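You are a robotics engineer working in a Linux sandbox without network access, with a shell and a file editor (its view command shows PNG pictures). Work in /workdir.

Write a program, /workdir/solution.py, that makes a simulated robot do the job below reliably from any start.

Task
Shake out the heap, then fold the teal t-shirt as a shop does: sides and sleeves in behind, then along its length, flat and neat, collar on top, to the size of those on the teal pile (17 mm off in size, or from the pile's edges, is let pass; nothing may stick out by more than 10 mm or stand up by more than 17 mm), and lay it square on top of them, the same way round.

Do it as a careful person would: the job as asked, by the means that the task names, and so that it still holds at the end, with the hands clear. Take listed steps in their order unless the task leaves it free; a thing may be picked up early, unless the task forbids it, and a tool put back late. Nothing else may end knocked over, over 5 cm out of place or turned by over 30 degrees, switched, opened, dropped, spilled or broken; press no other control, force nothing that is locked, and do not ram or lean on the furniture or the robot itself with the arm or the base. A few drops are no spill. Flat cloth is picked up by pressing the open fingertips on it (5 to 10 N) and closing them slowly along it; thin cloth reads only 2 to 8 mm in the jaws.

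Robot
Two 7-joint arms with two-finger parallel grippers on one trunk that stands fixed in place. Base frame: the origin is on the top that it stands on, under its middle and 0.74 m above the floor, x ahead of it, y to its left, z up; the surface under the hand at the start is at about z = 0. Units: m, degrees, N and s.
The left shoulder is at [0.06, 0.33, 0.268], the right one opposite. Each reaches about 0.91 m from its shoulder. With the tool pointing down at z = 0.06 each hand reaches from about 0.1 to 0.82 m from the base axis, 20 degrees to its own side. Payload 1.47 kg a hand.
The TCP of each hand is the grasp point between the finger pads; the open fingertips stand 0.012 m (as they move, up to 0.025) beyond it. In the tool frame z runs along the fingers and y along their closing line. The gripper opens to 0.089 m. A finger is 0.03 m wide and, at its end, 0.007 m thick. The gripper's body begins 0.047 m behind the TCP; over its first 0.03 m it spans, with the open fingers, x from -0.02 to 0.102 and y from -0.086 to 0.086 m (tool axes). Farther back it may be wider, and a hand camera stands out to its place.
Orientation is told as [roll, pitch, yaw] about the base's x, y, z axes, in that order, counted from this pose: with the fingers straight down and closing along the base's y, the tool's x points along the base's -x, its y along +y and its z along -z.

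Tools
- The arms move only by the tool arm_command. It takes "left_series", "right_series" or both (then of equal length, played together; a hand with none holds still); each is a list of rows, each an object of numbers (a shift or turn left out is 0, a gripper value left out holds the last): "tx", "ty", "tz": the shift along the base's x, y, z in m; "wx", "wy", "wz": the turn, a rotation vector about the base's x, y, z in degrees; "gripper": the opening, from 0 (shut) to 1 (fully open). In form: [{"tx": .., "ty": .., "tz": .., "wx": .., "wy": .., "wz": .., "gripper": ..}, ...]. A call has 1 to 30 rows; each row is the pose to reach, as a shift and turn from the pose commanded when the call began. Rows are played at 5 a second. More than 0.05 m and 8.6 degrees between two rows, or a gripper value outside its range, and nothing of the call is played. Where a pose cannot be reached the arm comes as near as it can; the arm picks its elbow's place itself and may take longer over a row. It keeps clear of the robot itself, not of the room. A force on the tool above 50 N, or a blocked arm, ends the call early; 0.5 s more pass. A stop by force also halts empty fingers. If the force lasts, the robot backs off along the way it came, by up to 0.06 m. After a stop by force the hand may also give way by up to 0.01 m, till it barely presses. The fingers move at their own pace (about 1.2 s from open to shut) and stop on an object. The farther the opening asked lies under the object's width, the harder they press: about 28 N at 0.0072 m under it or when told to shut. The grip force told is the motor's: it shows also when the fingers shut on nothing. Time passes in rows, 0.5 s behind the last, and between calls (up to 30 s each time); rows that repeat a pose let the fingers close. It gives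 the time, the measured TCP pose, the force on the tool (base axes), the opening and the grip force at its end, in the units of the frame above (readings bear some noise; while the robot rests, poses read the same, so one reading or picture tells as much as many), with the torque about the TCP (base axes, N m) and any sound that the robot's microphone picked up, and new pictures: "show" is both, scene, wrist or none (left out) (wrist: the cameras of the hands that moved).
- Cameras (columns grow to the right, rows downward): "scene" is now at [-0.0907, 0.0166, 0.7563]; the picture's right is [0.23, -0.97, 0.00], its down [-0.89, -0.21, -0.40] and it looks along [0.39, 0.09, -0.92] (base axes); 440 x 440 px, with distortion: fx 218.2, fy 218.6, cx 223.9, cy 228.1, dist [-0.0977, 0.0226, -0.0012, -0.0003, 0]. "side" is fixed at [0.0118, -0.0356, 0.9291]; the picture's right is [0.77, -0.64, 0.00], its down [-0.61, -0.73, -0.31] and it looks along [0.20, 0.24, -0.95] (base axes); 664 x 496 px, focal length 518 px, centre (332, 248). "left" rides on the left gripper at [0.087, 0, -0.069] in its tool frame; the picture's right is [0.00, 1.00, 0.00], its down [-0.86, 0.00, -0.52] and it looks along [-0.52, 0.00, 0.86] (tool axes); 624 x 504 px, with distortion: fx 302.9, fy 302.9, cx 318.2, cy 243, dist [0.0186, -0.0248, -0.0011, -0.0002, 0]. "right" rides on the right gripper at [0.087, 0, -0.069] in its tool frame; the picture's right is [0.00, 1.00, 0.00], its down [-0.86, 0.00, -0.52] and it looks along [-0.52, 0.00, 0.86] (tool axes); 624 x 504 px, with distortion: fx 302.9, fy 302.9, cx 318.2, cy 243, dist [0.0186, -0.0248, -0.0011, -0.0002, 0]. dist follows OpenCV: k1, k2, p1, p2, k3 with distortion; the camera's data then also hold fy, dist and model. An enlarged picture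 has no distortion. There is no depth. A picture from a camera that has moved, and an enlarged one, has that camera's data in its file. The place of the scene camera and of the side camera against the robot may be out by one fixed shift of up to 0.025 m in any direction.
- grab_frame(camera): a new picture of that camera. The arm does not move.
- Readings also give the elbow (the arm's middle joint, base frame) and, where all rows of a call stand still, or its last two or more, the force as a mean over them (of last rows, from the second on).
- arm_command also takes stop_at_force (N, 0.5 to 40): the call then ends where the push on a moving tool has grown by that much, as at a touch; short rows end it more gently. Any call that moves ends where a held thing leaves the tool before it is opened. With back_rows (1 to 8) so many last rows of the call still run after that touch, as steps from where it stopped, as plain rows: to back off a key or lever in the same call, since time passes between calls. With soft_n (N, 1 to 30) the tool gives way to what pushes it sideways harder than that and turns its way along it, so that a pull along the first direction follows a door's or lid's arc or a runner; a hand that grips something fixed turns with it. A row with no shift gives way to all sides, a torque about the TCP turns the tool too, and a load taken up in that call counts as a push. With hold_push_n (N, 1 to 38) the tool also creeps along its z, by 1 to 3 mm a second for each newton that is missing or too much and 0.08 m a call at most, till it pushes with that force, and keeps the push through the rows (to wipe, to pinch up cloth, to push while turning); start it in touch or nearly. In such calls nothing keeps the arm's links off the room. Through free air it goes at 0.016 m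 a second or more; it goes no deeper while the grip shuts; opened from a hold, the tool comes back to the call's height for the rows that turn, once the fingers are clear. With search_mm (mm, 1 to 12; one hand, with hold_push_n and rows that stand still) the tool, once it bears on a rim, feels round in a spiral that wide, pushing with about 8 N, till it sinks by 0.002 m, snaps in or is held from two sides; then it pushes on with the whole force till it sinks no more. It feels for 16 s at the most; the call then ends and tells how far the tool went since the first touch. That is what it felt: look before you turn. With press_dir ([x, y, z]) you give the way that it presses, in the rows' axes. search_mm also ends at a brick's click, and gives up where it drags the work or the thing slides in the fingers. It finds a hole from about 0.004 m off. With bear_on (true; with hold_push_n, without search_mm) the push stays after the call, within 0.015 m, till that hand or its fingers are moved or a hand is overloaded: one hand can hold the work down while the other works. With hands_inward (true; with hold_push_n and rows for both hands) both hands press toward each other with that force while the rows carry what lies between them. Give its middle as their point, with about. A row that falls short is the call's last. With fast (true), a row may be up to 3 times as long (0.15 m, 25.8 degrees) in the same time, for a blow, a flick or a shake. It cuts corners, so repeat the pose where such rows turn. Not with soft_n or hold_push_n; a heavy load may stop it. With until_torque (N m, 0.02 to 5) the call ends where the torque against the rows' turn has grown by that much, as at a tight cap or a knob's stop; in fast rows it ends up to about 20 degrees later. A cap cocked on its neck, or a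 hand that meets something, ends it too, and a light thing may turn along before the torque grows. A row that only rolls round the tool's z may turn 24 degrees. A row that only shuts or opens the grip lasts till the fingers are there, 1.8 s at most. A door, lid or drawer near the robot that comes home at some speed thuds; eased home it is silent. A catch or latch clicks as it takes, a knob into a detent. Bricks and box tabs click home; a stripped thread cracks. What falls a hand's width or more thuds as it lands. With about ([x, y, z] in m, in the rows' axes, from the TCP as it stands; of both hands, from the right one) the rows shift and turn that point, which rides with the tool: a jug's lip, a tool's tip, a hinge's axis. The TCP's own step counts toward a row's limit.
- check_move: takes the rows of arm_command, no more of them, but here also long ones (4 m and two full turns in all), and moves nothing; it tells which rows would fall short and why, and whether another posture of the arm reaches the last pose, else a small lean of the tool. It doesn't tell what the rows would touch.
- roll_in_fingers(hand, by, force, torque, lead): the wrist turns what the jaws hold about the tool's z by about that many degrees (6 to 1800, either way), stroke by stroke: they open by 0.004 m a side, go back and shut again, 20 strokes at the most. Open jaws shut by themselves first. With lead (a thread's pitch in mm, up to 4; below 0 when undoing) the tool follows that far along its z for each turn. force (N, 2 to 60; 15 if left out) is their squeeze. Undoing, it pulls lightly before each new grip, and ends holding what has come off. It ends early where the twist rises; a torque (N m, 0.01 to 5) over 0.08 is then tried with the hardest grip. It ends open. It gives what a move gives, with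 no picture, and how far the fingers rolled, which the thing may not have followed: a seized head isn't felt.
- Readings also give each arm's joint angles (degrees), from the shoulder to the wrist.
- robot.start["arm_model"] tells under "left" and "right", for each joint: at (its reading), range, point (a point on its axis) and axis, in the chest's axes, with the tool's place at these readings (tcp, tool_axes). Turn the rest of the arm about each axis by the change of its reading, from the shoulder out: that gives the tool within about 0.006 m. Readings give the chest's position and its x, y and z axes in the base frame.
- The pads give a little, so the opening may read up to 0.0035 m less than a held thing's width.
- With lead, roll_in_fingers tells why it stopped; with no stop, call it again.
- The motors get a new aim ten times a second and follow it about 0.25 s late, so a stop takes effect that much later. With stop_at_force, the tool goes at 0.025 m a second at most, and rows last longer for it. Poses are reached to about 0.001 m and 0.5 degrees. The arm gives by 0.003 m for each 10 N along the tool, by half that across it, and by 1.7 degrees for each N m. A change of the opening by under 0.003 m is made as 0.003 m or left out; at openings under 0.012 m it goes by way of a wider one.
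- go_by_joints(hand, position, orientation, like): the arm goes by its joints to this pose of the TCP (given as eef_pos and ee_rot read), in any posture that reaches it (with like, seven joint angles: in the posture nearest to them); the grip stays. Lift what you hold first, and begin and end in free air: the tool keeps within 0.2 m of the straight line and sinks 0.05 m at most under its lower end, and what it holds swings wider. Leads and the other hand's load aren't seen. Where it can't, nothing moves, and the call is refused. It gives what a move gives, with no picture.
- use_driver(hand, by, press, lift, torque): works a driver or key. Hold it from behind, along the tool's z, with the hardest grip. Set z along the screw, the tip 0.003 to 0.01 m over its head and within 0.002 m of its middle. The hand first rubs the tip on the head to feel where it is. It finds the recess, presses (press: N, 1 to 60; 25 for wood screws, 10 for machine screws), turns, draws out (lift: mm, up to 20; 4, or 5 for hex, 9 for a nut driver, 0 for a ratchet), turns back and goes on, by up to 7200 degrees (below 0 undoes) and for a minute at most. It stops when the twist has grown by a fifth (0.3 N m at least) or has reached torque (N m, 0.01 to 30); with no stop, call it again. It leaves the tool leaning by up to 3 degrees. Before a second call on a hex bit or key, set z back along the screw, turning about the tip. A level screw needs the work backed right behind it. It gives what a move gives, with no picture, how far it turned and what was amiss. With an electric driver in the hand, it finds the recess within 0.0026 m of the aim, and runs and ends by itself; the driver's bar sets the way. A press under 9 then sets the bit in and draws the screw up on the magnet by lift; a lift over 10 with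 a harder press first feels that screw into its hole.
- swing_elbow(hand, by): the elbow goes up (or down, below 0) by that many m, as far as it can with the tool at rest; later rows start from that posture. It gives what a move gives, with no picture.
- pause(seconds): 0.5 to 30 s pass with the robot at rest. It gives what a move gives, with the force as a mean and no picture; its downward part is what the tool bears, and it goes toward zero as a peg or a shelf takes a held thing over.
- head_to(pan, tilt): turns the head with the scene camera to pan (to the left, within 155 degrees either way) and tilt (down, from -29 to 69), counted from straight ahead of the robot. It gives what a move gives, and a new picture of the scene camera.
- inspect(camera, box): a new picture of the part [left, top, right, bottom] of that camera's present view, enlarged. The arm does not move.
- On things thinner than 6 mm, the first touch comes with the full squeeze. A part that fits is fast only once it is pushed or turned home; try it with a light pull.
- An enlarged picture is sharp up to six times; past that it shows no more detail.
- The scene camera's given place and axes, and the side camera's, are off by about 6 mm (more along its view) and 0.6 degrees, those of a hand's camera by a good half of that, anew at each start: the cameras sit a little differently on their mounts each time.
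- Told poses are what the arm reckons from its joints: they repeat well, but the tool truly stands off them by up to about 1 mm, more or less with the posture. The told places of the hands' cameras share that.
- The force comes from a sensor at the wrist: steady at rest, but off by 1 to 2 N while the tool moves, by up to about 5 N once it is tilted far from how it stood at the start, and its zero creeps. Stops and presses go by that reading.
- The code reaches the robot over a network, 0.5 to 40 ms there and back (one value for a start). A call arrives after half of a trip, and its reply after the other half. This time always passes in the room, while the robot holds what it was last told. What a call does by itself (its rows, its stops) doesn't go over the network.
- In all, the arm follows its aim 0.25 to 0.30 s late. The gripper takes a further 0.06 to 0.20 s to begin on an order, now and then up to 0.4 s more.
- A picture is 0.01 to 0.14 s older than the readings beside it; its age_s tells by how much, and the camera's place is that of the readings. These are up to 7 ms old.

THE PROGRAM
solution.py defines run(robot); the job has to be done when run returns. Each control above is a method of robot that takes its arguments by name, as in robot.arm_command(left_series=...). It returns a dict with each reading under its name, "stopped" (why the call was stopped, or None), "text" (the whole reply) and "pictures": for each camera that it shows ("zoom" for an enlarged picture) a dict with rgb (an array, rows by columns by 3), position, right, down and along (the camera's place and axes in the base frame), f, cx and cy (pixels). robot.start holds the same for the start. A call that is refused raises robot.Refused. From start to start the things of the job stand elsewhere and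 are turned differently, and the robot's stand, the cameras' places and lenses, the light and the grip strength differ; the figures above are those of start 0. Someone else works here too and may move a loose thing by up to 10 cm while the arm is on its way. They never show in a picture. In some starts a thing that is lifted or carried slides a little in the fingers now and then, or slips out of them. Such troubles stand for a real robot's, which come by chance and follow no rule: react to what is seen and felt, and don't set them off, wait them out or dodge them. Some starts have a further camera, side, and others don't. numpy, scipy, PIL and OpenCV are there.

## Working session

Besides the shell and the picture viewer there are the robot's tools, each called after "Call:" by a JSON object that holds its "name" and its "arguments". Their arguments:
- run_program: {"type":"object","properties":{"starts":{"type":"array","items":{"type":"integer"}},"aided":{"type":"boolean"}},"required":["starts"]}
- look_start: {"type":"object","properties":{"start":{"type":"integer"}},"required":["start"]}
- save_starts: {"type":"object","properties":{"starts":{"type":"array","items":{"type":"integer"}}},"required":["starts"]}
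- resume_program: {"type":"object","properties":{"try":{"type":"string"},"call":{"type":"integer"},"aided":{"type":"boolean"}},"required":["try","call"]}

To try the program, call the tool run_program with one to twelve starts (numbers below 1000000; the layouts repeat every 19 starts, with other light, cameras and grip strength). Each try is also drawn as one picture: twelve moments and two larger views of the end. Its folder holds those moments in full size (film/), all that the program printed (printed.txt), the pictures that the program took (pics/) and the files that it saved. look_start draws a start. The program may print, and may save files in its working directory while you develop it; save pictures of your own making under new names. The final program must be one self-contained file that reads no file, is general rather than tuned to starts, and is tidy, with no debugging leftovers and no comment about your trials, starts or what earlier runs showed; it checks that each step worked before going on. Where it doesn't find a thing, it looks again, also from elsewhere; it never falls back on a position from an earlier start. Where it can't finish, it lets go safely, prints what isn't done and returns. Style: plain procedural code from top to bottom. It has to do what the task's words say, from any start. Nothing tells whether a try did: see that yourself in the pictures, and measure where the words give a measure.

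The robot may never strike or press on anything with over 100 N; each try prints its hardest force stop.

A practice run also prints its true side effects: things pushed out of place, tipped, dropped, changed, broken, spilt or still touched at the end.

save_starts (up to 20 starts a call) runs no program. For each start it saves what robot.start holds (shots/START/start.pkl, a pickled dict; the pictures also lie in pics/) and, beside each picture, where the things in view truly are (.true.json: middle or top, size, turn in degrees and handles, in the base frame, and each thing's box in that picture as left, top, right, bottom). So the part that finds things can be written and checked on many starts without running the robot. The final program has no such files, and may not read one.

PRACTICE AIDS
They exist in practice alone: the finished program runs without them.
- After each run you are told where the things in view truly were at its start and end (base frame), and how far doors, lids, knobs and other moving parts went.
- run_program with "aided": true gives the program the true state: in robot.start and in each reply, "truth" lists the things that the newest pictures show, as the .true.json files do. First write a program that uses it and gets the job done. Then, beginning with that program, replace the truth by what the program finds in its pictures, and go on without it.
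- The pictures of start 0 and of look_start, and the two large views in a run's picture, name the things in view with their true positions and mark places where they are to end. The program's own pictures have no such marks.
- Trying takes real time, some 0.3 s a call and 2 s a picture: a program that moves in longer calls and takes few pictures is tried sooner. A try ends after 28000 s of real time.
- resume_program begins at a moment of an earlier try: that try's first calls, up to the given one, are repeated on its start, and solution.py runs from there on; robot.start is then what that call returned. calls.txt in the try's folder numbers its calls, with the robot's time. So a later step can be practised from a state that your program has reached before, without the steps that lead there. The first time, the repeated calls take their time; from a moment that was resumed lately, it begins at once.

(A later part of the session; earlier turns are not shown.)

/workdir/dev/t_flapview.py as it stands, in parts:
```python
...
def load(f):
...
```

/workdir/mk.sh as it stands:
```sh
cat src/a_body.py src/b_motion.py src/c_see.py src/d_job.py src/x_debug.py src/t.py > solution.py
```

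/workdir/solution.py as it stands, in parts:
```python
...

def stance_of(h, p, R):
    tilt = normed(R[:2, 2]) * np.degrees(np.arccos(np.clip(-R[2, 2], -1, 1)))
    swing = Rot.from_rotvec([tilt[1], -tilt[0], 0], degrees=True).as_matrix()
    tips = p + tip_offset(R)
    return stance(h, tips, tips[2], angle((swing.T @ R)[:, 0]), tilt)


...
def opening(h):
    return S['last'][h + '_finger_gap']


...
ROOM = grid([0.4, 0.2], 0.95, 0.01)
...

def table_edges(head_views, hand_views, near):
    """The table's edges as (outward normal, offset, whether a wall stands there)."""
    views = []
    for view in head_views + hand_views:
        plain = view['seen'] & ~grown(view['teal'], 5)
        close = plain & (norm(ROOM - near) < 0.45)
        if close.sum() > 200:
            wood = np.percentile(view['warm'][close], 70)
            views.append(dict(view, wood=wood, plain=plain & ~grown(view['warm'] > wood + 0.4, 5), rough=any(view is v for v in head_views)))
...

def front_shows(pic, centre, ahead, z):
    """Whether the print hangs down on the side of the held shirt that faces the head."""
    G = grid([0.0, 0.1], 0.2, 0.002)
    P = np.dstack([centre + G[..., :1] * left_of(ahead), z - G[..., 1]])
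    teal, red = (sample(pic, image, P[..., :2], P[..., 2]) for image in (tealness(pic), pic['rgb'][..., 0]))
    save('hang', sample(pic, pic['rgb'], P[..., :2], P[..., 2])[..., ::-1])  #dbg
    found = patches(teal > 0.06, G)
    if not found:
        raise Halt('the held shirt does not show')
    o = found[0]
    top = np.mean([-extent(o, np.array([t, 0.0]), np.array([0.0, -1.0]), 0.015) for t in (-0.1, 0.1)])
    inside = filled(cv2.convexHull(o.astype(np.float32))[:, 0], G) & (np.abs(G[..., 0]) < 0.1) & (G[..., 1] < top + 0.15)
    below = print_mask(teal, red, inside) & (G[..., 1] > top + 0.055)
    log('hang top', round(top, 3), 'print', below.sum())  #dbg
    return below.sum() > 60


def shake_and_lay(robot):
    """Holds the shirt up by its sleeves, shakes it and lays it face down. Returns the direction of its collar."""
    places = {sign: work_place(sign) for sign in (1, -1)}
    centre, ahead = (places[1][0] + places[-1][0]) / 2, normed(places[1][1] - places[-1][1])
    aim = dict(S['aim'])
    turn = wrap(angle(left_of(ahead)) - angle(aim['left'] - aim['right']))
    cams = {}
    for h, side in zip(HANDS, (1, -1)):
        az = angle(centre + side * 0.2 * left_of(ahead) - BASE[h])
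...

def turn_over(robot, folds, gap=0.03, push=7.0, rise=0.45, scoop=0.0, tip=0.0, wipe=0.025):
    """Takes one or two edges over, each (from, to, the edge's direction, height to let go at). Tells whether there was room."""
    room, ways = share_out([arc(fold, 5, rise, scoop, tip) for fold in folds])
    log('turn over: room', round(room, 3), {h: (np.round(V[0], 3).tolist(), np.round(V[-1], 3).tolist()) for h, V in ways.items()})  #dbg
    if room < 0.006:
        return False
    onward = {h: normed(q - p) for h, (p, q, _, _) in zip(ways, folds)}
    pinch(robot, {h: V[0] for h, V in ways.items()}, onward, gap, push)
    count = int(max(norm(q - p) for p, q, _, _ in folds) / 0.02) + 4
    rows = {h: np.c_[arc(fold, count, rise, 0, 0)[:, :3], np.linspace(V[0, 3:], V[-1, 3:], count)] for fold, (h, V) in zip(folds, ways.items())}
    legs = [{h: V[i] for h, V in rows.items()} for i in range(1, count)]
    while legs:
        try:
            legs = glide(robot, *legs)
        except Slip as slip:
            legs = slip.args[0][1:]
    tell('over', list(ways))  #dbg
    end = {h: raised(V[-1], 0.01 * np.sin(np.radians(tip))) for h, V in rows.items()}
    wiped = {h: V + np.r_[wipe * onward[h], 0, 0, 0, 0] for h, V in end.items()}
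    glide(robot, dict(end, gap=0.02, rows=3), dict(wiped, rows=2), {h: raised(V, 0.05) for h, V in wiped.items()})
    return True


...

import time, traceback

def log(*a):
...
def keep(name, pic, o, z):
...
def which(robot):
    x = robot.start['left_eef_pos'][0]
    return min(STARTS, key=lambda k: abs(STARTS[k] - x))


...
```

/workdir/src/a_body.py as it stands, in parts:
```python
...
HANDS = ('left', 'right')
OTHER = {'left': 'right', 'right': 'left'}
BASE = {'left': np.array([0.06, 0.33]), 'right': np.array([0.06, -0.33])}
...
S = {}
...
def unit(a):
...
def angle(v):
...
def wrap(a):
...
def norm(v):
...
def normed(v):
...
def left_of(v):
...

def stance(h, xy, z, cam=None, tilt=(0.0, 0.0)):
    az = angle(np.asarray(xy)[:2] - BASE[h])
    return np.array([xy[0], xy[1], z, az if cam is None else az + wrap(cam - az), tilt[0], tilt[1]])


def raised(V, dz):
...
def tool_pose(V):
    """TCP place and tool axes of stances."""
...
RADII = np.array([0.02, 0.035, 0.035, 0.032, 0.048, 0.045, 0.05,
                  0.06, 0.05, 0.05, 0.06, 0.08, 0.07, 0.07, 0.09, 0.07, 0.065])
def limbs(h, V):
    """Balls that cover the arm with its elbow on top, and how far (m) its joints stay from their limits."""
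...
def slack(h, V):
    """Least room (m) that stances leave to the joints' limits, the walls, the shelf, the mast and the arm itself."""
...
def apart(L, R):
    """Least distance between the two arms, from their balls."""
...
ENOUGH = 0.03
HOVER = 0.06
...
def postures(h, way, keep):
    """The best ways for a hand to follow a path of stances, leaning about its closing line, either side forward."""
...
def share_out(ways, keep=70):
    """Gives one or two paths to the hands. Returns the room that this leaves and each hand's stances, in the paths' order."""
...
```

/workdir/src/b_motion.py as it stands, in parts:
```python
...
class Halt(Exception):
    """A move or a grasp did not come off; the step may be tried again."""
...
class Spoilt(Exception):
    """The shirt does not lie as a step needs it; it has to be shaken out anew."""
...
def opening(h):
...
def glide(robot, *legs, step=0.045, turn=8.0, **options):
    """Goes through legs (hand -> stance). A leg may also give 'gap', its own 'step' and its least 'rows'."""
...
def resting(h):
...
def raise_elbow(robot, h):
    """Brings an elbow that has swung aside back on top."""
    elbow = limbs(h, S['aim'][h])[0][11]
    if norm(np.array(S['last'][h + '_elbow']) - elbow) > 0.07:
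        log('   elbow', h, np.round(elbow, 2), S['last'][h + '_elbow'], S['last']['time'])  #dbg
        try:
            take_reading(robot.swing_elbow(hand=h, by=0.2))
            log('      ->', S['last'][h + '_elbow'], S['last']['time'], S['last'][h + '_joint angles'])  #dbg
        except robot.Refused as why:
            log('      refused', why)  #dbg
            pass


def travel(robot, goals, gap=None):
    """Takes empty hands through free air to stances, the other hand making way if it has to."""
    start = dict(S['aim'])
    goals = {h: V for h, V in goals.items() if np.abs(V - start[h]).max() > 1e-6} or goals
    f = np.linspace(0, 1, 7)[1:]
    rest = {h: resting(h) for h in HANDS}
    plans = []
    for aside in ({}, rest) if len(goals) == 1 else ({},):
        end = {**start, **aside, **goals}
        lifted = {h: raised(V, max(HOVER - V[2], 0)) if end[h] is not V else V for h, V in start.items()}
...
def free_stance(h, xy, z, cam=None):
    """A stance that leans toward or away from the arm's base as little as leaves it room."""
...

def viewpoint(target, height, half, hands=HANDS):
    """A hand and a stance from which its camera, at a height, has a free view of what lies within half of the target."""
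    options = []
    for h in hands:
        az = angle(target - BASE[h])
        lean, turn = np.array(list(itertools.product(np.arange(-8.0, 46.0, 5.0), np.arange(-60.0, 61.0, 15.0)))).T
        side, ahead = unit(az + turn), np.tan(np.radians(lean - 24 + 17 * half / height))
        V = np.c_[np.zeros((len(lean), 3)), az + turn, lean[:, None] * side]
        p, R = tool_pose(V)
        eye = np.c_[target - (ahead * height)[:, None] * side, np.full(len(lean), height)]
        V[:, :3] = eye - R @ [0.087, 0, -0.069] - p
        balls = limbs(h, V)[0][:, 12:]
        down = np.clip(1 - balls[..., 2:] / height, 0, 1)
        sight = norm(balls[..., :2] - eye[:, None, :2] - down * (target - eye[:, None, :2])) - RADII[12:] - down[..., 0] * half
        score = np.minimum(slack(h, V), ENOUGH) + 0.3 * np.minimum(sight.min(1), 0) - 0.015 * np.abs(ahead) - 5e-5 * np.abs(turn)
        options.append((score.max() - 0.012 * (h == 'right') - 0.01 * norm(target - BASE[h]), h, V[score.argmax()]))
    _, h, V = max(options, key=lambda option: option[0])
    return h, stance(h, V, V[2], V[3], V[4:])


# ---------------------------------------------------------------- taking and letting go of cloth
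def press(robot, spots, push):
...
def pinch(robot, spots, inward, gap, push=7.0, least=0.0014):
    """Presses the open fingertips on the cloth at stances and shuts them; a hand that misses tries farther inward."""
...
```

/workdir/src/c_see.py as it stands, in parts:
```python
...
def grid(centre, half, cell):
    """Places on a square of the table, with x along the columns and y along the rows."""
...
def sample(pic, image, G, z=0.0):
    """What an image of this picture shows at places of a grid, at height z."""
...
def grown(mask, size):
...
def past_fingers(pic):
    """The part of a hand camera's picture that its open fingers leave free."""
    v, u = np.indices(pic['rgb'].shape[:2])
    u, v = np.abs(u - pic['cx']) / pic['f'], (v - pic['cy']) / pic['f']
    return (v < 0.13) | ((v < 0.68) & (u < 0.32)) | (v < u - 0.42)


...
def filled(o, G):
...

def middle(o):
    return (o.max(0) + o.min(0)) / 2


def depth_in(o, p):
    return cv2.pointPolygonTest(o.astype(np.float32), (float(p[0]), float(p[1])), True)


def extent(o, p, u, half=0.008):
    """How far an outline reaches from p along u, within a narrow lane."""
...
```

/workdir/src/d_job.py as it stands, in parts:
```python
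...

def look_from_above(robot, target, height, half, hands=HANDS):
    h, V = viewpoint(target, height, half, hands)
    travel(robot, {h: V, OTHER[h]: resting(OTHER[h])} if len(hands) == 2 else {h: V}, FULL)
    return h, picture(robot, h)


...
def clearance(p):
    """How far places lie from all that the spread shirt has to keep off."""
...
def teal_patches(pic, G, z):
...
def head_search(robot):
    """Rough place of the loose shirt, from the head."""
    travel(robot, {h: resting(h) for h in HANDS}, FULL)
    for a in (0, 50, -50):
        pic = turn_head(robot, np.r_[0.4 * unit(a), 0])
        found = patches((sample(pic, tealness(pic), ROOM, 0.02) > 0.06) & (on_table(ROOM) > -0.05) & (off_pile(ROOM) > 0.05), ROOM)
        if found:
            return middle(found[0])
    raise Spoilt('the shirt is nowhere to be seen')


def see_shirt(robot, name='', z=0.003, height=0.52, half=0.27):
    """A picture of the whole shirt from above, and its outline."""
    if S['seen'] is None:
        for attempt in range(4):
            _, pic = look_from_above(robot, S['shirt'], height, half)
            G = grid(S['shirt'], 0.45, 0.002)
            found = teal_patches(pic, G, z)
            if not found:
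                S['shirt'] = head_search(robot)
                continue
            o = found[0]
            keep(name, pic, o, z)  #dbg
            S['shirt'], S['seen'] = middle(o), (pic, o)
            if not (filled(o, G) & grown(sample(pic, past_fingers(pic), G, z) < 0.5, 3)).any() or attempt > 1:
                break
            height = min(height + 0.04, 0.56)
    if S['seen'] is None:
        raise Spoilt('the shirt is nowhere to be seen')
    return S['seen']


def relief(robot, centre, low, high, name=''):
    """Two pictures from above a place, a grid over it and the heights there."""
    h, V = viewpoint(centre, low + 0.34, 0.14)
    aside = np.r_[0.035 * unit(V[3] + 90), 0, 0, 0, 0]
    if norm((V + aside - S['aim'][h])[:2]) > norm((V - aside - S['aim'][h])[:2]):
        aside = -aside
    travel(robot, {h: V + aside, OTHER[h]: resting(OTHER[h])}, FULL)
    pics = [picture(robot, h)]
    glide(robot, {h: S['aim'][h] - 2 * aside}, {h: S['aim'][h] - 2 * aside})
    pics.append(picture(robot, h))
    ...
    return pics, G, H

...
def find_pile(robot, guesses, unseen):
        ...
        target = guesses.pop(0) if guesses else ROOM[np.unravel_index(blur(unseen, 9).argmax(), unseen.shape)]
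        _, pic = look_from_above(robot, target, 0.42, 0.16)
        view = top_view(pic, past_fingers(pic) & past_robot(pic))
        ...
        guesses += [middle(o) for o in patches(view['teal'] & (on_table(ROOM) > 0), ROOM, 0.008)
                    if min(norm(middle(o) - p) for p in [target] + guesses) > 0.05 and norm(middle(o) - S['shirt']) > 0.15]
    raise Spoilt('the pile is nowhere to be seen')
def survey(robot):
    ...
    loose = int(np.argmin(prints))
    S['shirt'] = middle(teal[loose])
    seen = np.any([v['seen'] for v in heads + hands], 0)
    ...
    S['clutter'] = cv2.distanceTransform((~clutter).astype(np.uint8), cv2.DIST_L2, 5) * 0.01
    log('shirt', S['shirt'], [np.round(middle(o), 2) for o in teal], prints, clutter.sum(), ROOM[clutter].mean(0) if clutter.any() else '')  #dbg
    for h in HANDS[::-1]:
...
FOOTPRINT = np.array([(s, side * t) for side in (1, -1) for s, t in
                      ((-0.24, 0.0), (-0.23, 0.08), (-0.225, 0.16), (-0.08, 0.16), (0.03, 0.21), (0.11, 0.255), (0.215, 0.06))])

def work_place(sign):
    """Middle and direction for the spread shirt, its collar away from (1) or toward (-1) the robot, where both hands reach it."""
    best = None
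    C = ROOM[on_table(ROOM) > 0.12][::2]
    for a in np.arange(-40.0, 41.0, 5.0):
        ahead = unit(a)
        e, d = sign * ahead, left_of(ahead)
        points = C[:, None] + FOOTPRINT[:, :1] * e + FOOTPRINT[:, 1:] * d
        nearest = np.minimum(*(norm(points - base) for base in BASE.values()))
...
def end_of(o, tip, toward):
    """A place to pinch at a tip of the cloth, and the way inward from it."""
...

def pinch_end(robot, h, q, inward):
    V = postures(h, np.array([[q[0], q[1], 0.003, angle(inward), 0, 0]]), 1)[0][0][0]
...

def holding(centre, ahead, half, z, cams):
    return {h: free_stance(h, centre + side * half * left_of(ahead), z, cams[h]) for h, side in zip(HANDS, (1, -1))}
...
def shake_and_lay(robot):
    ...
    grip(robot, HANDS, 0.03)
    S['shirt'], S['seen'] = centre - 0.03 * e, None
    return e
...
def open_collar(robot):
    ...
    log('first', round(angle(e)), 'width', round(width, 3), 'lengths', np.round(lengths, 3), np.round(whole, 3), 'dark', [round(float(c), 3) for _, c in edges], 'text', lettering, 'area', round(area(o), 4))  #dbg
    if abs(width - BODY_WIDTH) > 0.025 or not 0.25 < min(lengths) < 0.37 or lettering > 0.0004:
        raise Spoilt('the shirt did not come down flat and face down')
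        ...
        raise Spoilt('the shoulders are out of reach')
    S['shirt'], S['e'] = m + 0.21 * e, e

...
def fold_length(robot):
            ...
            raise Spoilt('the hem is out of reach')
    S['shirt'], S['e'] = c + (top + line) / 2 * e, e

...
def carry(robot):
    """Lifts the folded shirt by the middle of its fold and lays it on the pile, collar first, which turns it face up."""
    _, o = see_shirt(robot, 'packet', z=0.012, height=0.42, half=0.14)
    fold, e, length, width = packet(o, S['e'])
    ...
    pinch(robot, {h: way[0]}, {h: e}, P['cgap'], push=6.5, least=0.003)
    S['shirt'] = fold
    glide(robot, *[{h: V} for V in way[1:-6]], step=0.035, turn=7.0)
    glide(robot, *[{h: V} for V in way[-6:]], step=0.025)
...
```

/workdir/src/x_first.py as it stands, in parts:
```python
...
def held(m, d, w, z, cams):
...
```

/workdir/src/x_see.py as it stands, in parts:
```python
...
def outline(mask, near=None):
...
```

```bash
cd /workdir && python3 - <<'E'
p='src/b_motion.py'
s=open(p).read()
a=s.index("def viewpoint("); b=s.index("# ---------------------------------------------------------------- taking and letting")
s=s[:a]+'''CAMERA = np.array([0.087, 0, -0.069])
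CAMERA_AXES = np.array([[0, 1, 0], [-0.856, 0, -0.517], [-0.517, 0, 0.856]])


def clear_of_fingers(u, v):
    """How far directions in a hand camera's view lie from its open fingers and from the picture's borders."""
    u = np.abs(u)
    past = np.maximum.reduce([0.13 - v, np.minimum(0.68 - v, 0.32 - u), 0.7 * (u - 0.42 - v)])
    return np.minimum.reduce([past, 1.0 - u, v + 0.78])


def viewpoint(points, height, hands=HANDS, sway=0.0):
    """A hand and a stance from which its camera, at a height, has a free view of these places, also when shifted sideways by sway."""
    hull = cv2.convexHull(points.astype(np.float32))[:, 0]
    hull = np.linspace(hull, np.roll(hull, 1, 0), 4)[1:].transpose(1, 0, 2).reshape(-1, 2)[::len(hull) // 12 + 1]
    target, half = middle(points), np.ptp(points, axis=0).mean() / 2
    lean, turn, aim = np.array(list(itertools.product(np.arange(-12.0, 46.0, 6.0), np.arange(-120.0, 121.0, 15.0), (-28, -23, -18, -13)))).T
    options = []
    for h in hands:
        cam = angle(target - BASE[h]) + turn
        ahead = np.tan(np.radians(lean + aim))
        V = np.c_[np.zeros((len(lean), 3)), cam, lean[:, None] * unit(cam)]
        p, R = tool_pose(V)
        eye = np.c_[target - (ahead * height)[:, None] * unit(cam), np.full(len(lean), height)]
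        V[:, :3] = eye - R @ CAMERA - p
        rays = (np.c_[hull, np.zeros(len(hull))] - eye[:, None]) @ R @ CAMERA_AXES.T
        framed = clear_of_fingers(rays[..., 0] / rays[..., 2], rays[..., 1] / rays[..., 2]).min(1)
        balls = limbs(h, V)[0]
        down = np.clip(1 - balls[:, 12:, 2:] / height, 0, 1)
        sight = norm(balls[:, 12:, :2] - eye[:, None, :2] - down * (target - eye[:, None, :2])) - RADII[12:] - down[..., 0] * half
        room = np.minimum(slack(h, V), norm(balls[:, 7, :2] - BASE[h]) - 0.13 - sway) - 0.5 * sway
        effort = np.maximum(norm(V[:, :3] - S['aim'][h][:3]) / 0.25, np.abs(wrap(S['aim'][h][3] - angle(S['aim'][h][:2] - BASE[h])) - turn) / 42)
        score = (np.minimum(room, ENOUGH) + 0.3 * np.minimum(sight.min(1), 0) + 0.3 * np.minimum(framed - 0.05, 0)
                 - 0.02 * np.abs(ahead) - 3e-5 * np.abs(turn) - 0.002 * effort)
        options.append((score.max() - 0.008 * (h == 'right'), h, V[score.argmax()]))
    _, h, V = max(options, key=lambda option: option[0])
    return h, stance(h, V, V[2], V[3], V[4:])


'''+s[b:]
s=s.replace('''    """Takes empty hands through free air to stances, the other hand making way if it has to."""''','''    """Takes empty hands through free air to stances. The other hand, unless it is shut, makes way if it has to."""''')
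s=s.replace('''    best = None
    for plan in plans:
        ways =''','''    shut = [h for h in HANDS if h not in goals and opening(h) < 0.012]
    best = None
    for plan in [plan for plan in plans if all(leg[h] is start[h] for leg in plan for h in shut)]:
        ways =''')
s=s.replace("if norm(np.array(S['last'][h + '_elbow']) - elbow) > 0.07:","if norm(np.array(S['last'][h + '_elbow']) - elbow) > 0.12 and S['last'][h + '_elbow'][2] < elbow[2] - 0.025:")
open(p,'w').write(s)

p='src/a_body.py'
s=open(p).read()
s=s.replace('''def stance(h, xy''','''def middle(o):
    return (o.max(0) + o.min(0)) / 2


def ring(centre, radius):
    return centre + radius * unit(np.arange(0.0, 360.0, 30.0))


def stance(h, xy''',1)
open(p,'w').write(s)

p='src/c_see.py'
s=open(p).read()
s=s.replace('''def middle(o):
    return (o.max(0) + o.min(0)) / 2


''','')
s=s.replace('''    u, v = np.abs(u - pic['cx']) / pic['f'], (v - pic['cy']) / pic['f']
    return (v < 0.13) | ((v < 0.68) & (u < 0.32)) | (v < u - 0.42)
''','''    return clear_of_fingers((u - pic['cx']) / pic['f'], (v - pic['cy']) / pic['f']) > 0
''')
open(p,'w').write(s)

p='src/d_job.py'
s=open(p).read()
s=s.replace('''def look_from_above(robot, target, height, half, hands=HANDS):
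    h, V = viewpoint(target, height, half, hands)''','''def look_from_above(robot, points, height, hands=HANDS):
    h, V = viewpoint(points, height, hands)''')
s=s.replace("            return middle(found[0])\n    raise Spoilt('the shirt is nowhere","            return widened(found[0], 0.04)\n    raise Spoilt('the shirt is nowhere")
a=s.index("def see_shirt("); b=s.index("def relief(")
s=s[:a]+'''def widened(o, by):
    return o + by * normed(o - middle(o))


def see_shirt(robot, name='', z=0.003):
    """A picture of the whole shirt from above, and its outline."""
    if S['seen'] is None:
        for attempt in range(4):
            _, pic = look_from_above(robot, S['shirt'], np.clip(0.3 + 0.45 * np.ptp(S['shirt'], axis=0).max(), 0.4, 0.53))
            G = grid(middle(S['shirt']), 0.45, 0.002)
            found = teal_patches(pic, G, z)
            if not found:
                S['shirt'] = head_search(robot)
                continue
            o = found[0]
            keep(name, pic, o, z)  #dbg
            cut = filled(o, G) & grown(sample(pic, past_fingers(pic), G, z) < 0.5, 3)
            S['shirt'], S['seen'] = np.vstack([o] + [ring(p, 0.06) for p in G[cut][::10]]), (pic, o)
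            if not cut.any() or attempt > 1:
                break
    if S['seen'] is None:
        raise Spoilt('the shirt is nowhere to be seen')
    return S['seen']


'''+s[b:]
s=s.replace("h, V = viewpoint(centre, low + 0.34, 0.14)","h, V = viewpoint(ring(centre, 0.16), low + 0.35, sway=0.035)")
s=s.replace("look_from_above(robot, target, 0.42, 0.16)","look_from_above(robot, ring(target, 0.16), 0.42)")
s=s.replace("norm(middle(o) - S['shirt']) > 0.15","norm(middle(o) - middle(S['shirt'])) > 0.15")
s=s.replace("S['shirt'] = middle(teal[loose])","S['shirt'] = ring(middle(teal[loose]), 0.16)")
s=s.replace("log('shirt', S['shirt'],","log('shirt',")
a=s.index("def pinch_end("); b=s.index("def holding(")
s=s[:a]+'''def end_stance(q, inward):
    return np.array([[q[0], q[1], 0.002, angle(inward), 0, 0]])


def pinch_ends(robot, ends):
    """Takes two ends of the cloth at once, if there is room for that."""
    room, ways = share_out([end_stance(*end) for end in ends])
    log('both ends: room', round(room, 3), {h: np.round(V[0], 2).tolist() for h, V in ways.items()})  #dbg
    if room > 0.012:
        pinch(robot, {h: V[0] for h, V in ways.items()}, {h: inward for h, (_, inward) in zip(ways, ends)}, 0.03, push=6.0)
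    return room > 0.012


def draw_out(robot, ends):
    """Takes one end with one hand and draws the cloth out in a line, then takes the end that trails with the other."""
    centre, ahead = work_place(1)
    options = []
    for (h, side), (end, other) in itertools.product(zip(HANDS, (1, -1)), (ends, ends[::-1])):
        (V,), (room,), _ = postures(h, end_stance(*end), 1)
        u = unit(angle(end[0] - other[0]) + np.arange(-40.0, 41.0, 5.0))
        goals, tails = other[0] + 0.5 * u, other[0] + 0.18 * u
        rooms = np.min([clearance(other[0] + k * u) + 0.08 - 0.2 * k for k in (0.25, 0.4, 0.5)]
                       + [0.72 - norm(tails - BASE[OTHER[h]]), 0.65 - norm(goals - BASE[h]), norm(goals - BASE[h]) - 0.3, 0.1 * side * u[:, 1]], 0)
        k = np.argmax(np.minimum(rooms, 0.04) + 0.03 * u @ u[8])
        options.append((min(room, rooms[k]), h, V[0], end[1], [(goals[k], 0.06)]))
        across = side * left_of(ahead)
        options.append((min(room, 0.01) - 1e-3 * norm(end[0] - BASE[h]), h, V[0], end[1],
                        [(end[0], 0.3), (centre - 0.15 * across, 0.38), (centre - 0.02 * across, 0.25), (centre + 0.24 * across, 0.06)]))
    room, h, V, inward, way = max(options, key=lambda option: option[0])
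    goal, second = way[-1][0], OTHER[h]
    log('draw', h, np.round(goal, 3), round(room, 3), len(way))  #dbg
    if room < 0:
        raise Spoilt('the shirt is out of reach')
    travel(robot, {h: raised(V, HOVER), second: resting(second)}, 0.03)
    pinch(robot, {h: V}, {h: inward}, 0.03, push=5.5)
    cam = V[3] if len(way) == 1 else np.clip(V[3], -60, 60)
    glide(robot, {h: raised(V, 0.035) - np.r_[0.03 * inward, 0, 0, 0, 0]}, *[{h: free_stance(h, p, z, cam)} for p, z in way])
    behind = goal + (0.3 if len(way) == 1 else 0.4) * normed((V[:2] if len(way) == 1 else way[-2][0]) - goal)
    _, pic = look_from_above(robot, ring(behind, 0.14), 0.4, [second])
    found = teal_patches(pic, grid(behind, 0.4, 0.002), 0.003)
    if not found or opening(h) < 0.001:
        raise Halt('the shirt slipped from the hand')
    o = found[0]
    keep('dragged', pic, o, 0.003)  #dbg
    q, inward = end_of(o, o[norm(o - goal).argmax()], goal)
    V, rooms, costs = postures(second, end_stance(q, inward), 20)
    rooms = np.minimum(rooms, apart(limbs(second, V[:, 0])[0], limbs(h, S['aim'][h])[0]))
    if rooms.max() < 0.005:
        raise Halt('the trailing end is out of reach')
    pinch(robot, {second: V[np.argmax(rooms - costs), 0]}, {second: inward}, 0.03, push=5.5)


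def take_heap(robot):
    """Takes the two ends of the cloth that lie farthest apart."""
    _, o = see_shirt(robot, 'heap')
    spans = norm(o[:, None] - o[None])
    ends = [end_of(o, o[k], middle(o)) for k in np.unravel_index(spans.argmax(), spans.shape)]
    if not pinch_ends(robot, ends):
        draw_out(robot, ends)


def take_sleeves(robot, o, m, e):
    """Takes both sleeves of a shirt that lies roughly open."""
    ends = [end_of(o, o[((o - m) @ (side * left_of(e) + 0.3 * e)).argmax()], m + 0.3 * e) for side in (1, -1)]
    if not pinch_ends(robot, ends):
        draw_out(robot, ends)


'''+s[b:]
s=s.replace('''    S['shirt'], S['seen'] = centre - 0.03 * e, None''','''    S['shirt'], S['seen'] = footprint(centre, e)[[0, 1, 2, 4, 5, 7, 8, 9, 11, 12]], None''')
s=s.replace('''def work_place(sign):''','''def footprint(centre, e):
    return centre + FOOTPRINT[:, :1] * e + FOOTPRINT[:, 1:] * left_of(e)


def work_place(sign):''')
s=s.replace("points = C[:, None] + FOOTPRINT[:, :1] * e + FOOTPRINT[:, 1:] * d","points = footprint(C[:, None], e)")
s=s.replace("S['shirt'], S['e'] = m + 0.21 * e, e","S['shirt'], S['e'] = np.vstack([o, footprint(m + 0.225 * e, e)]), e")
s=s.replace("S['shirt'], S['e'] = c + (top + line) / 2 * e, e","S['shirt'], S['e'] = widened(o[(o - c) @ e > line], 0.02), e")
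s=s.replace("see_shirt(robot, 'packet', z=0.012, height=0.42, half=0.14)","see_shirt(robot, 'packet', z=0.012)")
s=s.replace("    S['shirt'] = fold\n","")
s=s.replace("not 0.25 < min(lengths) < 0.37 or","min(lengths) < 0.25 or max(lengths) > 0.37 or")
open(p,'w').write(s)
E
sh mk.sh; python3 -m py_compile solution.py; cat dev/fake.py; cat dev/geo.py | head -30
```

```text
"""Kinematics-free stand-in robot to catch Python errors before a real run."""
import pickle, numpy as np, os, sys
from scipy.spatial.transform import Rotation as Rot
DOWN=np.diag([-1.,1,-1])
class Fake:
    class Refused(Exception): pass
    def __init__(s,k):
        s.start=pickle.load(open(f'/workdir/shots/{k}/start.pkl','rb')); s.r=dict(s.start); s.t=0
        s.start['truth']=[{'name':'teal t-shirt','centre':[0.169,0.057,0.03],'own_corners':[[.6,.16,0],[.6,-.16,0],[.3,.2,0],[.3,-.2,0]],'neck':[.42,0,0]}]
    def rep(s): s.r=dict(s.r,time=round(s.t,1),text='',stopped=None); return s.r
    def arm_command(s,fast=False,**kw):
        s.r=dict(s.r)
        for h in('left','right'):
            rows=kw.get(h+'_series')
            if not rows: continue
            assert len(rows)<=30
            a=np.array([[r.get(k,0) for k in('tx','ty','tz','wx','wy','wz')] for r in rows]); b=np.vstack([np.zeros(6),a]); m=3 if fast else 1
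            assert np.linalg.norm(np.diff(b[:,:3],axis=0),axis=1).max()<=0.05*m,('step',np.linalg.norm(np.diff(b[:,:3],axis=0),axis=1).max())
            R=Rot.from_rotvec(b[:,3:],degrees=True); assert np.degrees((R[1:]*R[:-1].inv()).magnitude()).max()<=8.6*m,'turn'
            s.r[h+'_eef_pos']=list(np.array(s.r[h+'_eef_pos'])+a[-1,:3])
            s.r[h+'_ee_rot']=list((R[-1]*Rot.from_euler('xyz',s.r[h+'_ee_rot'],degrees=True)).as_euler('xyz',degrees=True))
            s.r[h+'_wrist_force']=[0,2*(h=='right')-1.,5. if s.r[h+'_eef_pos'][2]<0.034 else 0.]
            n=len(rows)
        s.t+=n*.2+.5
        return s.rep()
    def go_by_joints(s,hand,position,orientation,like=None):
        s.r=dict(s.r); s.r[hand+'_eef_pos']=position; s.r[hand+'_ee_rot']=orientation; s.t+=3; return s.rep()
    def grab_frame(s,camera):
        sys.path.insert(0,'/workdir/dev'); import geo
        p=geo.load('/workdir/runs/008_start6/pics/038_left.png')
        for k in('position','right','down','along'): p[k]=np.array(p[k])
        return dict(s.rep(),pictures={camera:p},truth=[dict(s.start['truth'][0],centre=[.41,0,0])])
    def head_to(s,**k): return s.rep()
if __name__=='__main__':
    os.makedirs('/tmp/fk',exist_ok=True); os.chdir('/tmp/fk'); os.system('rm -f *')
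    g={}; exec(open('/workdir/solution.py').read(),g); g['run'](Fake(int(sys.argv[1]))); print(open('log.txt').read())
import numpy as np, cv2
def project(p, P):
    P=np.asarray(P,float); d=P-np.asarray(p['position'])
    z=d@np.asarray(p['along']); zz=np.maximum(z,1e-3); x=d@np.asarray(p['right'])/zz; y=d@np.asarray(p['down'])/zz
    r2=x*x+y*y
    if p.get('dist') is not None:
        k1,k2,p1,p2,k3=p['dist']; s=1+k1*r2+k2*r2*r2+k3*r2**3
        x,y=x*s+2*p1*x*y+p2*(r2+2*x*x), y*s+p1*(r2+2*y*y)+2*p2*x*y
    u=p['f']*x+p['cx']; v=p.get('fy',p['f'])*y+p['cy']
    bad=(z<0.01)|(r2>3.2)
    return np.where(bad,-1e4,u),np.where(bad,-1e4,v)
def top(p,x0,x1,y0,y1,res,z=0.0,grid=True):
    xs=np.arange(x1,x0,-res); ys=np.arange(y1,y0,-res)
    X,Y=np.meshgrid(xs,ys,indexing='ij')
    u,v=project(p,np.stack([X,Y,0*X+z],-1))
    im=cv2.remap(p['rgb'],u.astype('f4'),v.astype('f4'),cv2.INTER_LINEAR)[...,::-1].copy()
    if grid:
        o=im.copy()
        for x in np.arange(np.ceil(x0*10),x1*10)/10:
            r=int(round((x1-x)/res)); cv2.line(o,(0,r),(im.shape[1],r),(255,255,255),1); cv2.putText(im,'%.1f'%x,(0,r-2),0,.4,(0,0,255),1);cv2.putText(o,'%.1f'%x,(0,r-2),0,.4,(0,0,255),1)
        for y in np.arange(np.ceil(y0*10),y1*10)/10:
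            c=int(round((y1-y)/res)); cv2.line(o,(c,0),(c,im.shape[0]),(255,255,255),1); cv2.putText(im,'%.1f'%y,(c+2,10),0,.4,(0,0,255),1);cv2.putText(o,'%.1f'%y,(c+2,10),0,.4,(0,0,255),1)
        im=cv2.addWeighted(im,.75,o,.25,0)
    return im
import json
def load(f):
    f=f[:-4] if f.endswith('.png') else f
    p=json.load(open(f+'.json')); p['rgb']=cv2.imread(f+'.png')[...,::-1].copy(); return p
def ray(p,u,v):
    K=np.array([[p['f'],0,p['cx']],[0,p.get('fy',p['f']),p['cy']],[0,0,1]])
```

```bash
cd /workdir && cat > dev/fake.py <<'E'
"""Stand-in robot with a flat painted world: catches Python errors and shows the planned room for each step."""
import pickle, json, glob, numpy as np, os, sys, cv2, time
from scipy.spatial.transform import Rotation as Rot
sys.path.insert(0,'/workdir/dev'); import geo
DOWN=np.diag([-1.,1,-1]); CELL=0.002; O=np.array([-0.5,-0.7]); N=900
W=np.stack(np.meshgrid(O[0]+CELL*np.arange(N),O[1]+CELL*np.arange(N)),-1)
def poly(P): return cv2.fillPoly(np.zeros((N,N),'u1'),[np.round((np.array(P)-O)/CELL).astype('i4')],1)>0
NOISE=cv2.GaussianBlur(np.random.RandomState(0).randn(N,N).astype('f4'),(0,0),0.8)*0.1+1
PILE=cv2.imread('/workdir/runs/017_start12/m02_rpile.png')[:,:321,::-1]
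class Fake:
    class Refused(Exception): pass
    def __init__(s,k,g):
        s.g=g; s.start=pickle.load(open(f'/workdir/shots/{k}/start.pkl','rb')); s.r=dict(s.start); s.t=0; s.lines=[]; s.calls=0
        for f in glob.glob(f'/workdir/shots/{k}/pics/*.true.json'):
            d=json.load(open(f)); d=d if isinstance(d,list) else d['things']
            for t in d:
                if t['name']=='teal t-shirt': s.tee=t
                if t['name'].startswith('folded') and t['centre'][2]>.02: s.pile=t
        if not hasattr(s,'pile'): s.pile=dict(centre=[0.12,0.52],yaw=-100)
        a,b=np.array(s.tee['own_corners'])[2:,:2]; s.line(a,b,0.02); s.ontop=None
    def line(s,a,b,x=0):
        u=(b-a)/np.linalg.norm(b-a); d=np.array([-u[1],u[0]]); a=a-x*u; b=b+x*u; m=(a+b)/2
        s.mask=poly([a+.02*d,m+.08*d,b+.02*d,b-.02*d,m-.08*d,a-.02*d])
    def shirt(s,m,e,flap):
        d=np.array([-e[1],e[0]])
        H=[(0,.16),(.26,.162),(.25,.215),(.33,.25)]+([] if flap else [(.387,.13),(.432,.05),(.415,0.01)])
        s.mask=poly([m+a*e+b*d for a,b in H]+[m+a*e-b*d for a,b in H[::-1]])
        s.lines=[(m+.228*e+k*.05*d,m+.287*e+k*.16*d) for k in(1,-1)] if flap else []
    def fold(s,p,q):
        u=(q-p)/np.linalg.norm(q-p); c=(p+q)/2; t=(W-c)@u
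        M=((W-2*t[...,None]*u-O)/CELL).astype('f4')
        s.mask=(t>0)&(s.mask|(cv2.remap(s.mask.astype('u1'),M[...,0],M[...,1],cv2.INTER_NEAREST)>0))
    def rep(s):
        s.calls+=1; s.r=dict(s.r,time=round(s.t,1),text='',stopped=None)
        for h in('left','right'):
            V=s.g['stance_of'](h,*s.pose(h)); s.r[h+'_elbow']=s.g['limbs'](h,V)[0][11]
        return s.r
    def pose(s,h): return np.array(s.r[h+'_eef_pos']),Rot.from_euler('xyz',s.r[h+'_ee_rot'],degrees=True).as_matrix()@DOWN
    def arm_command(s,fast=False,**kw):
        s.r=dict(s.r); g=s.g; path={}
        for h in('left','right'):
            rows=kw.get(h+'_series'); p,R0=s.pose(h)
            if not rows: path[h]=g['stance_of'](h,p,R0)[None]; continue
            assert len(rows)<=30
            a=np.array([[r.get(k,0) for k in('tx','ty','tz','wx','wy','wz')] for r in rows]); b=np.vstack([np.zeros(6),a]); m=3 if fast else 1
            assert np.linalg.norm(np.diff(b[:,:3],axis=0),axis=1).max()<=0.05*m,('step',np.linalg.norm(np.diff(b[:,:3],axis=0),axis=1).max())
            R=Rot.from_rotvec(b[:,3:],degrees=True); assert np.degrees((R[1:]*R[:-1].inv()).magnitude()).max()<=8.6*m,'turn'
            path[h]=np.array([g['stance_of'](h,p+a[i,:3],R[i+1].as_matrix()@R0) for i in range(len(a))])
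            s.r[h+'_eef_pos']=list(p+a[-1,:3])
            s.r[h+'_ee_rot']=list((R[-1]*Rot.from_euler('xyz',s.r[h+'_ee_rot'],degrees=True)).as_euler('xyz',degrees=True))
            for r in rows:
                if 'gripper' in r: s.r[h+'_finger_gap']=max(r['gripper']*.089,.0035 if s.ontop is None else .005)
            n=len(rows)
        room=[g['slack'](h,path[h]).min() for h in path]+[g['apart'](*(g['limbs'](h,path[h])[0] for h in path)).min()]
        if min(room)<0.003: g['log']('      ROOM',np.round(room,3),s.t,[f.name for f in __import__('traceback').extract_stack()[-7:-2]])
        v=np.subtract(s.r['left_eef_pos'],s.r['right_eef_pos']); T=max(np.linalg.norm(v)-.45,0)*100*(s.r['left_finger_gap']<.01)*(s.r['right_finger_gap']<.01)
        for h,k in(('left',-1),('right',1)):
            s.r[h+'_wrist_force']=k*T*v/np.linalg.norm(v)+[0,0,max(0,.005-path[h][-1,2])*1800]
        if s.r['left_finger_gap']<.01 or s.r['right_finger_gap']<.01: s.held={h:path[h][-1] for h in path if s.r[h+'_finger_gap']<.01}
        s.t+=n*.2+.5
        return s.rep()
    def go_by_joints(s,hand,position,orientation,like=None):
        s.r=dict(s.r); s.r[hand+'_eef_pos']=position; s.r[hand+'_ee_rot']=orientation; s.t+=3; return s.rep()
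    def grab_frame(s,camera):
        g=s.g; p,R=s.pose(camera); A=g['CAMERA_AXES']@R.T; eye=p+R@g['CAMERA']
        v,u=np.indices((504,624)); ray=((u-318)/303)[...,None]*A[0]+((v-243)/303)[...,None]*A[1]+A[2]
        def at(z): return eye[:2]+ray[...,:2]*((z-eye[2])/np.minimum(ray[...,2],-1e-3))[...,None]
        def look(im,z): M=((at(z)-O)/CELL).astype('f4'); return cv2.remap(im.astype('f4'),M[...,0],M[...,1],cv2.INTER_LINEAR)
        tex=np.where(s.mask[...,None],[50,95,110],[160,125,85]).astype('u1')
        for a,b in s.lines: cv2.line(tex,*[tuple(map(int,np.round((x-O)/CELL))) for x in(a,b)],(35,70,80),1)
        rgb=look(tex*NOISE[...,None],0.003)
        up=g['unit'](s.pile['yaw']+90); Q=at(.036)-s.pile['centre'][:2]; a,b=Q@up,Q@g['left_of'](up)
        pile=cv2.remap(PILE,(166-b*1050).astype('f4'),(158-a*1020).astype('f4'),cv2.INTER_LINEAR)
        rgb=np.where(((abs(a)<.11)&(abs(b)<.09))[...,None],pile,rgb)
        return dict(pictures={camera:dict(rgb=rgb.clip(0,255).astype('u1'),position=eye,right=A[0],down=A[1],along=A[2],f=303.,cx=318.,cy=243.)})
    def head_to(s,**k): return dict(s.rep(),pictures=s.start['pictures'])
def main(k,sign):
    os.makedirs('/tmp/fk%d'%k,exist_ok=True); os.chdir('/tmp/fk%d'%k); os.system('rm -f *')
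    g={}; exec(compile(open('/workdir/solution.py').read(),'/workdir/solution.py','exec'),g); F=Fake(k,g); old=dict(g)
    g['vary']=lambda k:None
    g['front_shows']=lambda *a:sign<0
    g['table_edges']=lambda *a:[(g['unit'](a),o,w) for a,o,w in(((0,.73,True),(180,.08,False),(-90,.46,True)) if F.tee['centre'][0]<.3 else((45,1.05,True),(135,.41,True),(-135,.35,True),(-45,.4,False)))]
    def lay(robot):
        e=old['shake_and_lay'](robot); c=sum(V[:2] for V in F.held.values())/2; F.shirt(c-.31*e,e,True); F.m=c-.31*e; F.e=e; return e
    def turn(robot,folds,**k):
        ok=old['turn_over'](robot,folds,**k)
        if ok and F.lines: F.shirt(F.m,F.e,False)
        elif ok: F.fold(*folds[0][:2])
        return ok
    def look(robot,points,height,hands=g['HANDS']):
        if len(hands)==1:
            (V,)=F.held.values(); c=g['middle'](points); F.line(V[:2],V[:2]+(c-V[:2])*1.08)
        return old['look_from_above'](robot,points,height,hands)
    def carry(robot):
        F.ontop=True; old['carry'](robot); F.mask[:]=False
    g.update(shake_and_lay=lay,turn_over=turn,look_from_above=look,carry=carry)
    t=time.process_time(); g['run'](F); print(open('log.txt').read(),'calls',F.calls,'cpu',time.process_time()-t)
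if __name__=='__main__': main(int(sys.argv[1]),int(sys.argv[2]))
E
python3 dev/fake.py 12 -1 | cut -c1-230 | grep -v "press\|^pinched\|^over"
```

```text
shirt [array([0.19, 0.08]), array([0.22, 0.64])] [np.False_, np.False_] 24 [0.355 0.805]
pile {'centre': [0.135, 0.532], 'up': [1.0, 0.019], 'length': 0.224, 'width': 0.18, 'top': 0.04, 'disc': [0.108, 0.531]} 1.1
relief pile median 0.036 p95 0.036 p99.5 0.038
pile {'centre': [0.131, 0.529], 'up': [-1.0, -0.018], 'length': 0.222, 'width': 0.182, 'top': 0.036, 'disc': [0.108, 0.529]} -179.0
== spread 11.1
both ends: room -0.028 {'right': [0.07, -0.01, 0.0, 38.11, -31.47, -24.68], 'left': [0.24, 0.13, 0.0, 38.58, -7.82, -6.24]}
work place 1 [0.4 0. ] 0 0.03
draw left [0.465 0.303] 0.03 1
work place 1 [0.4 0. ] 0 0.03
work place -1 [0.36 0.  ] -180 0.029
      ROOM [0.056 0.001 0.121] 37.1 ['work', 'spread', 'lay', 'shake_and_lay', 'glide']
      ROOM [0.061 0.002 0.191] 40.6 ['work', 'spread', 'lay', 'shake_and_lay', 'glide']
      ROOM [ 0.066 -0.001  0.231] 41.300000000000004 ['work', 'spread', 'lay', 'shake_and_lay', 'glide']
      ROOM [0.071 0.001 0.271] 42.00000000000001 ['work', 'spread', 'lay', 'shake_and_lay', 'glide']
stretch 0.245 3.4
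laid t 50.9 | l [0.277, 0.243, 0.032] F0.00027530468532317286 gap 0.0035 q[54, -47, -31, 131, -22, 90, -148] | r [0.277, -0.244, 0.032] F-0.00027530468532317286 gap 0.0035 q[7, 14, 30, 90, -7, 77, -141]
== open_collar 51.6
first -180 width 0.32 lengths [0.328 0.328] [0.408 0.408] dark [0.064, 0.065] text 0 area 0.1162
turn over: room -0.008 {'right': ([0.338, -0.09, 0.001, 90.0, 0.0, 0.0], [0.169, -0.09, 0.004, 90.0, -0.0, -10.0]), 'left': ([0.338, 0.09, 0.001, 90.0, 0.0, 0.0], [0.169, 0.09, 0.004, 90.0, -0.0, -10.0])}
!! Spoilt the shoulders are out of reach
== spread 55.5
both ends: room 0.03 {'right': [0.27, -0.23, 0.0, 85.15, -2.53, -29.89], 'left': [0.27, 0.23, 0.0, -85.16, -1.69, 19.93]}
work place 1 [0.4 0. ] 0 0.03
work place -1 [0.36 0.  ] -180 0.029
      ROOM [0.038 0.    0.147] 61.500000000000014 ['work', 'spread', 'lay', 'shake_and_lay', 'glide']
      ROOM [0.075 0.    0.19 ] 64.40000000000002 ['work', 'spread', 'lay', 'shake_and_lay', 'glide']
stretch 0.25 4.1
laid t 73.3 | l [0.277, 0.249, 0.032] F7.05768335147712e-07 gap 0.0035 q[54, -47, -31, 131, -22, 90, -148] | r [0.277, -0.249, 0.032] F-7.05768335147712e-07 gap 0.0035 q[7, 14, 30, 90, -7, 77, -141]
== open_collar 74.0
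first -180 width 0.32 lengths [0.328 0.328] [0.408 0.408] dark [0.064, 0.065] text 0 area 0.1162
turn over: room -0.008 {'right': ([0.338, -0.09, 0.001, 90.0, 0.0, 0.0], [0.169, -0.09, 0.004, 90.0, -0.0, -10.0]), 'left': ([0.338, 0.09, 0.001, 90.0, 0.0, 0.0], [0.169, 0.09, 0.004, 90.0, -0.0, -10.0])}
!! Spoilt the shoulders are out of reach
end t 80.2 | l [0.377, 0.513, 0.225] F0.0 gap 0.089 q[54, -47, -31, 131, -22, 90, -148] | r [0.425, -0.349, 0.225] F0.0 gap 0.089 q[7, 14, 30, 90, -7, 77, -141]
 calls 42 cpu 4.224955082
```

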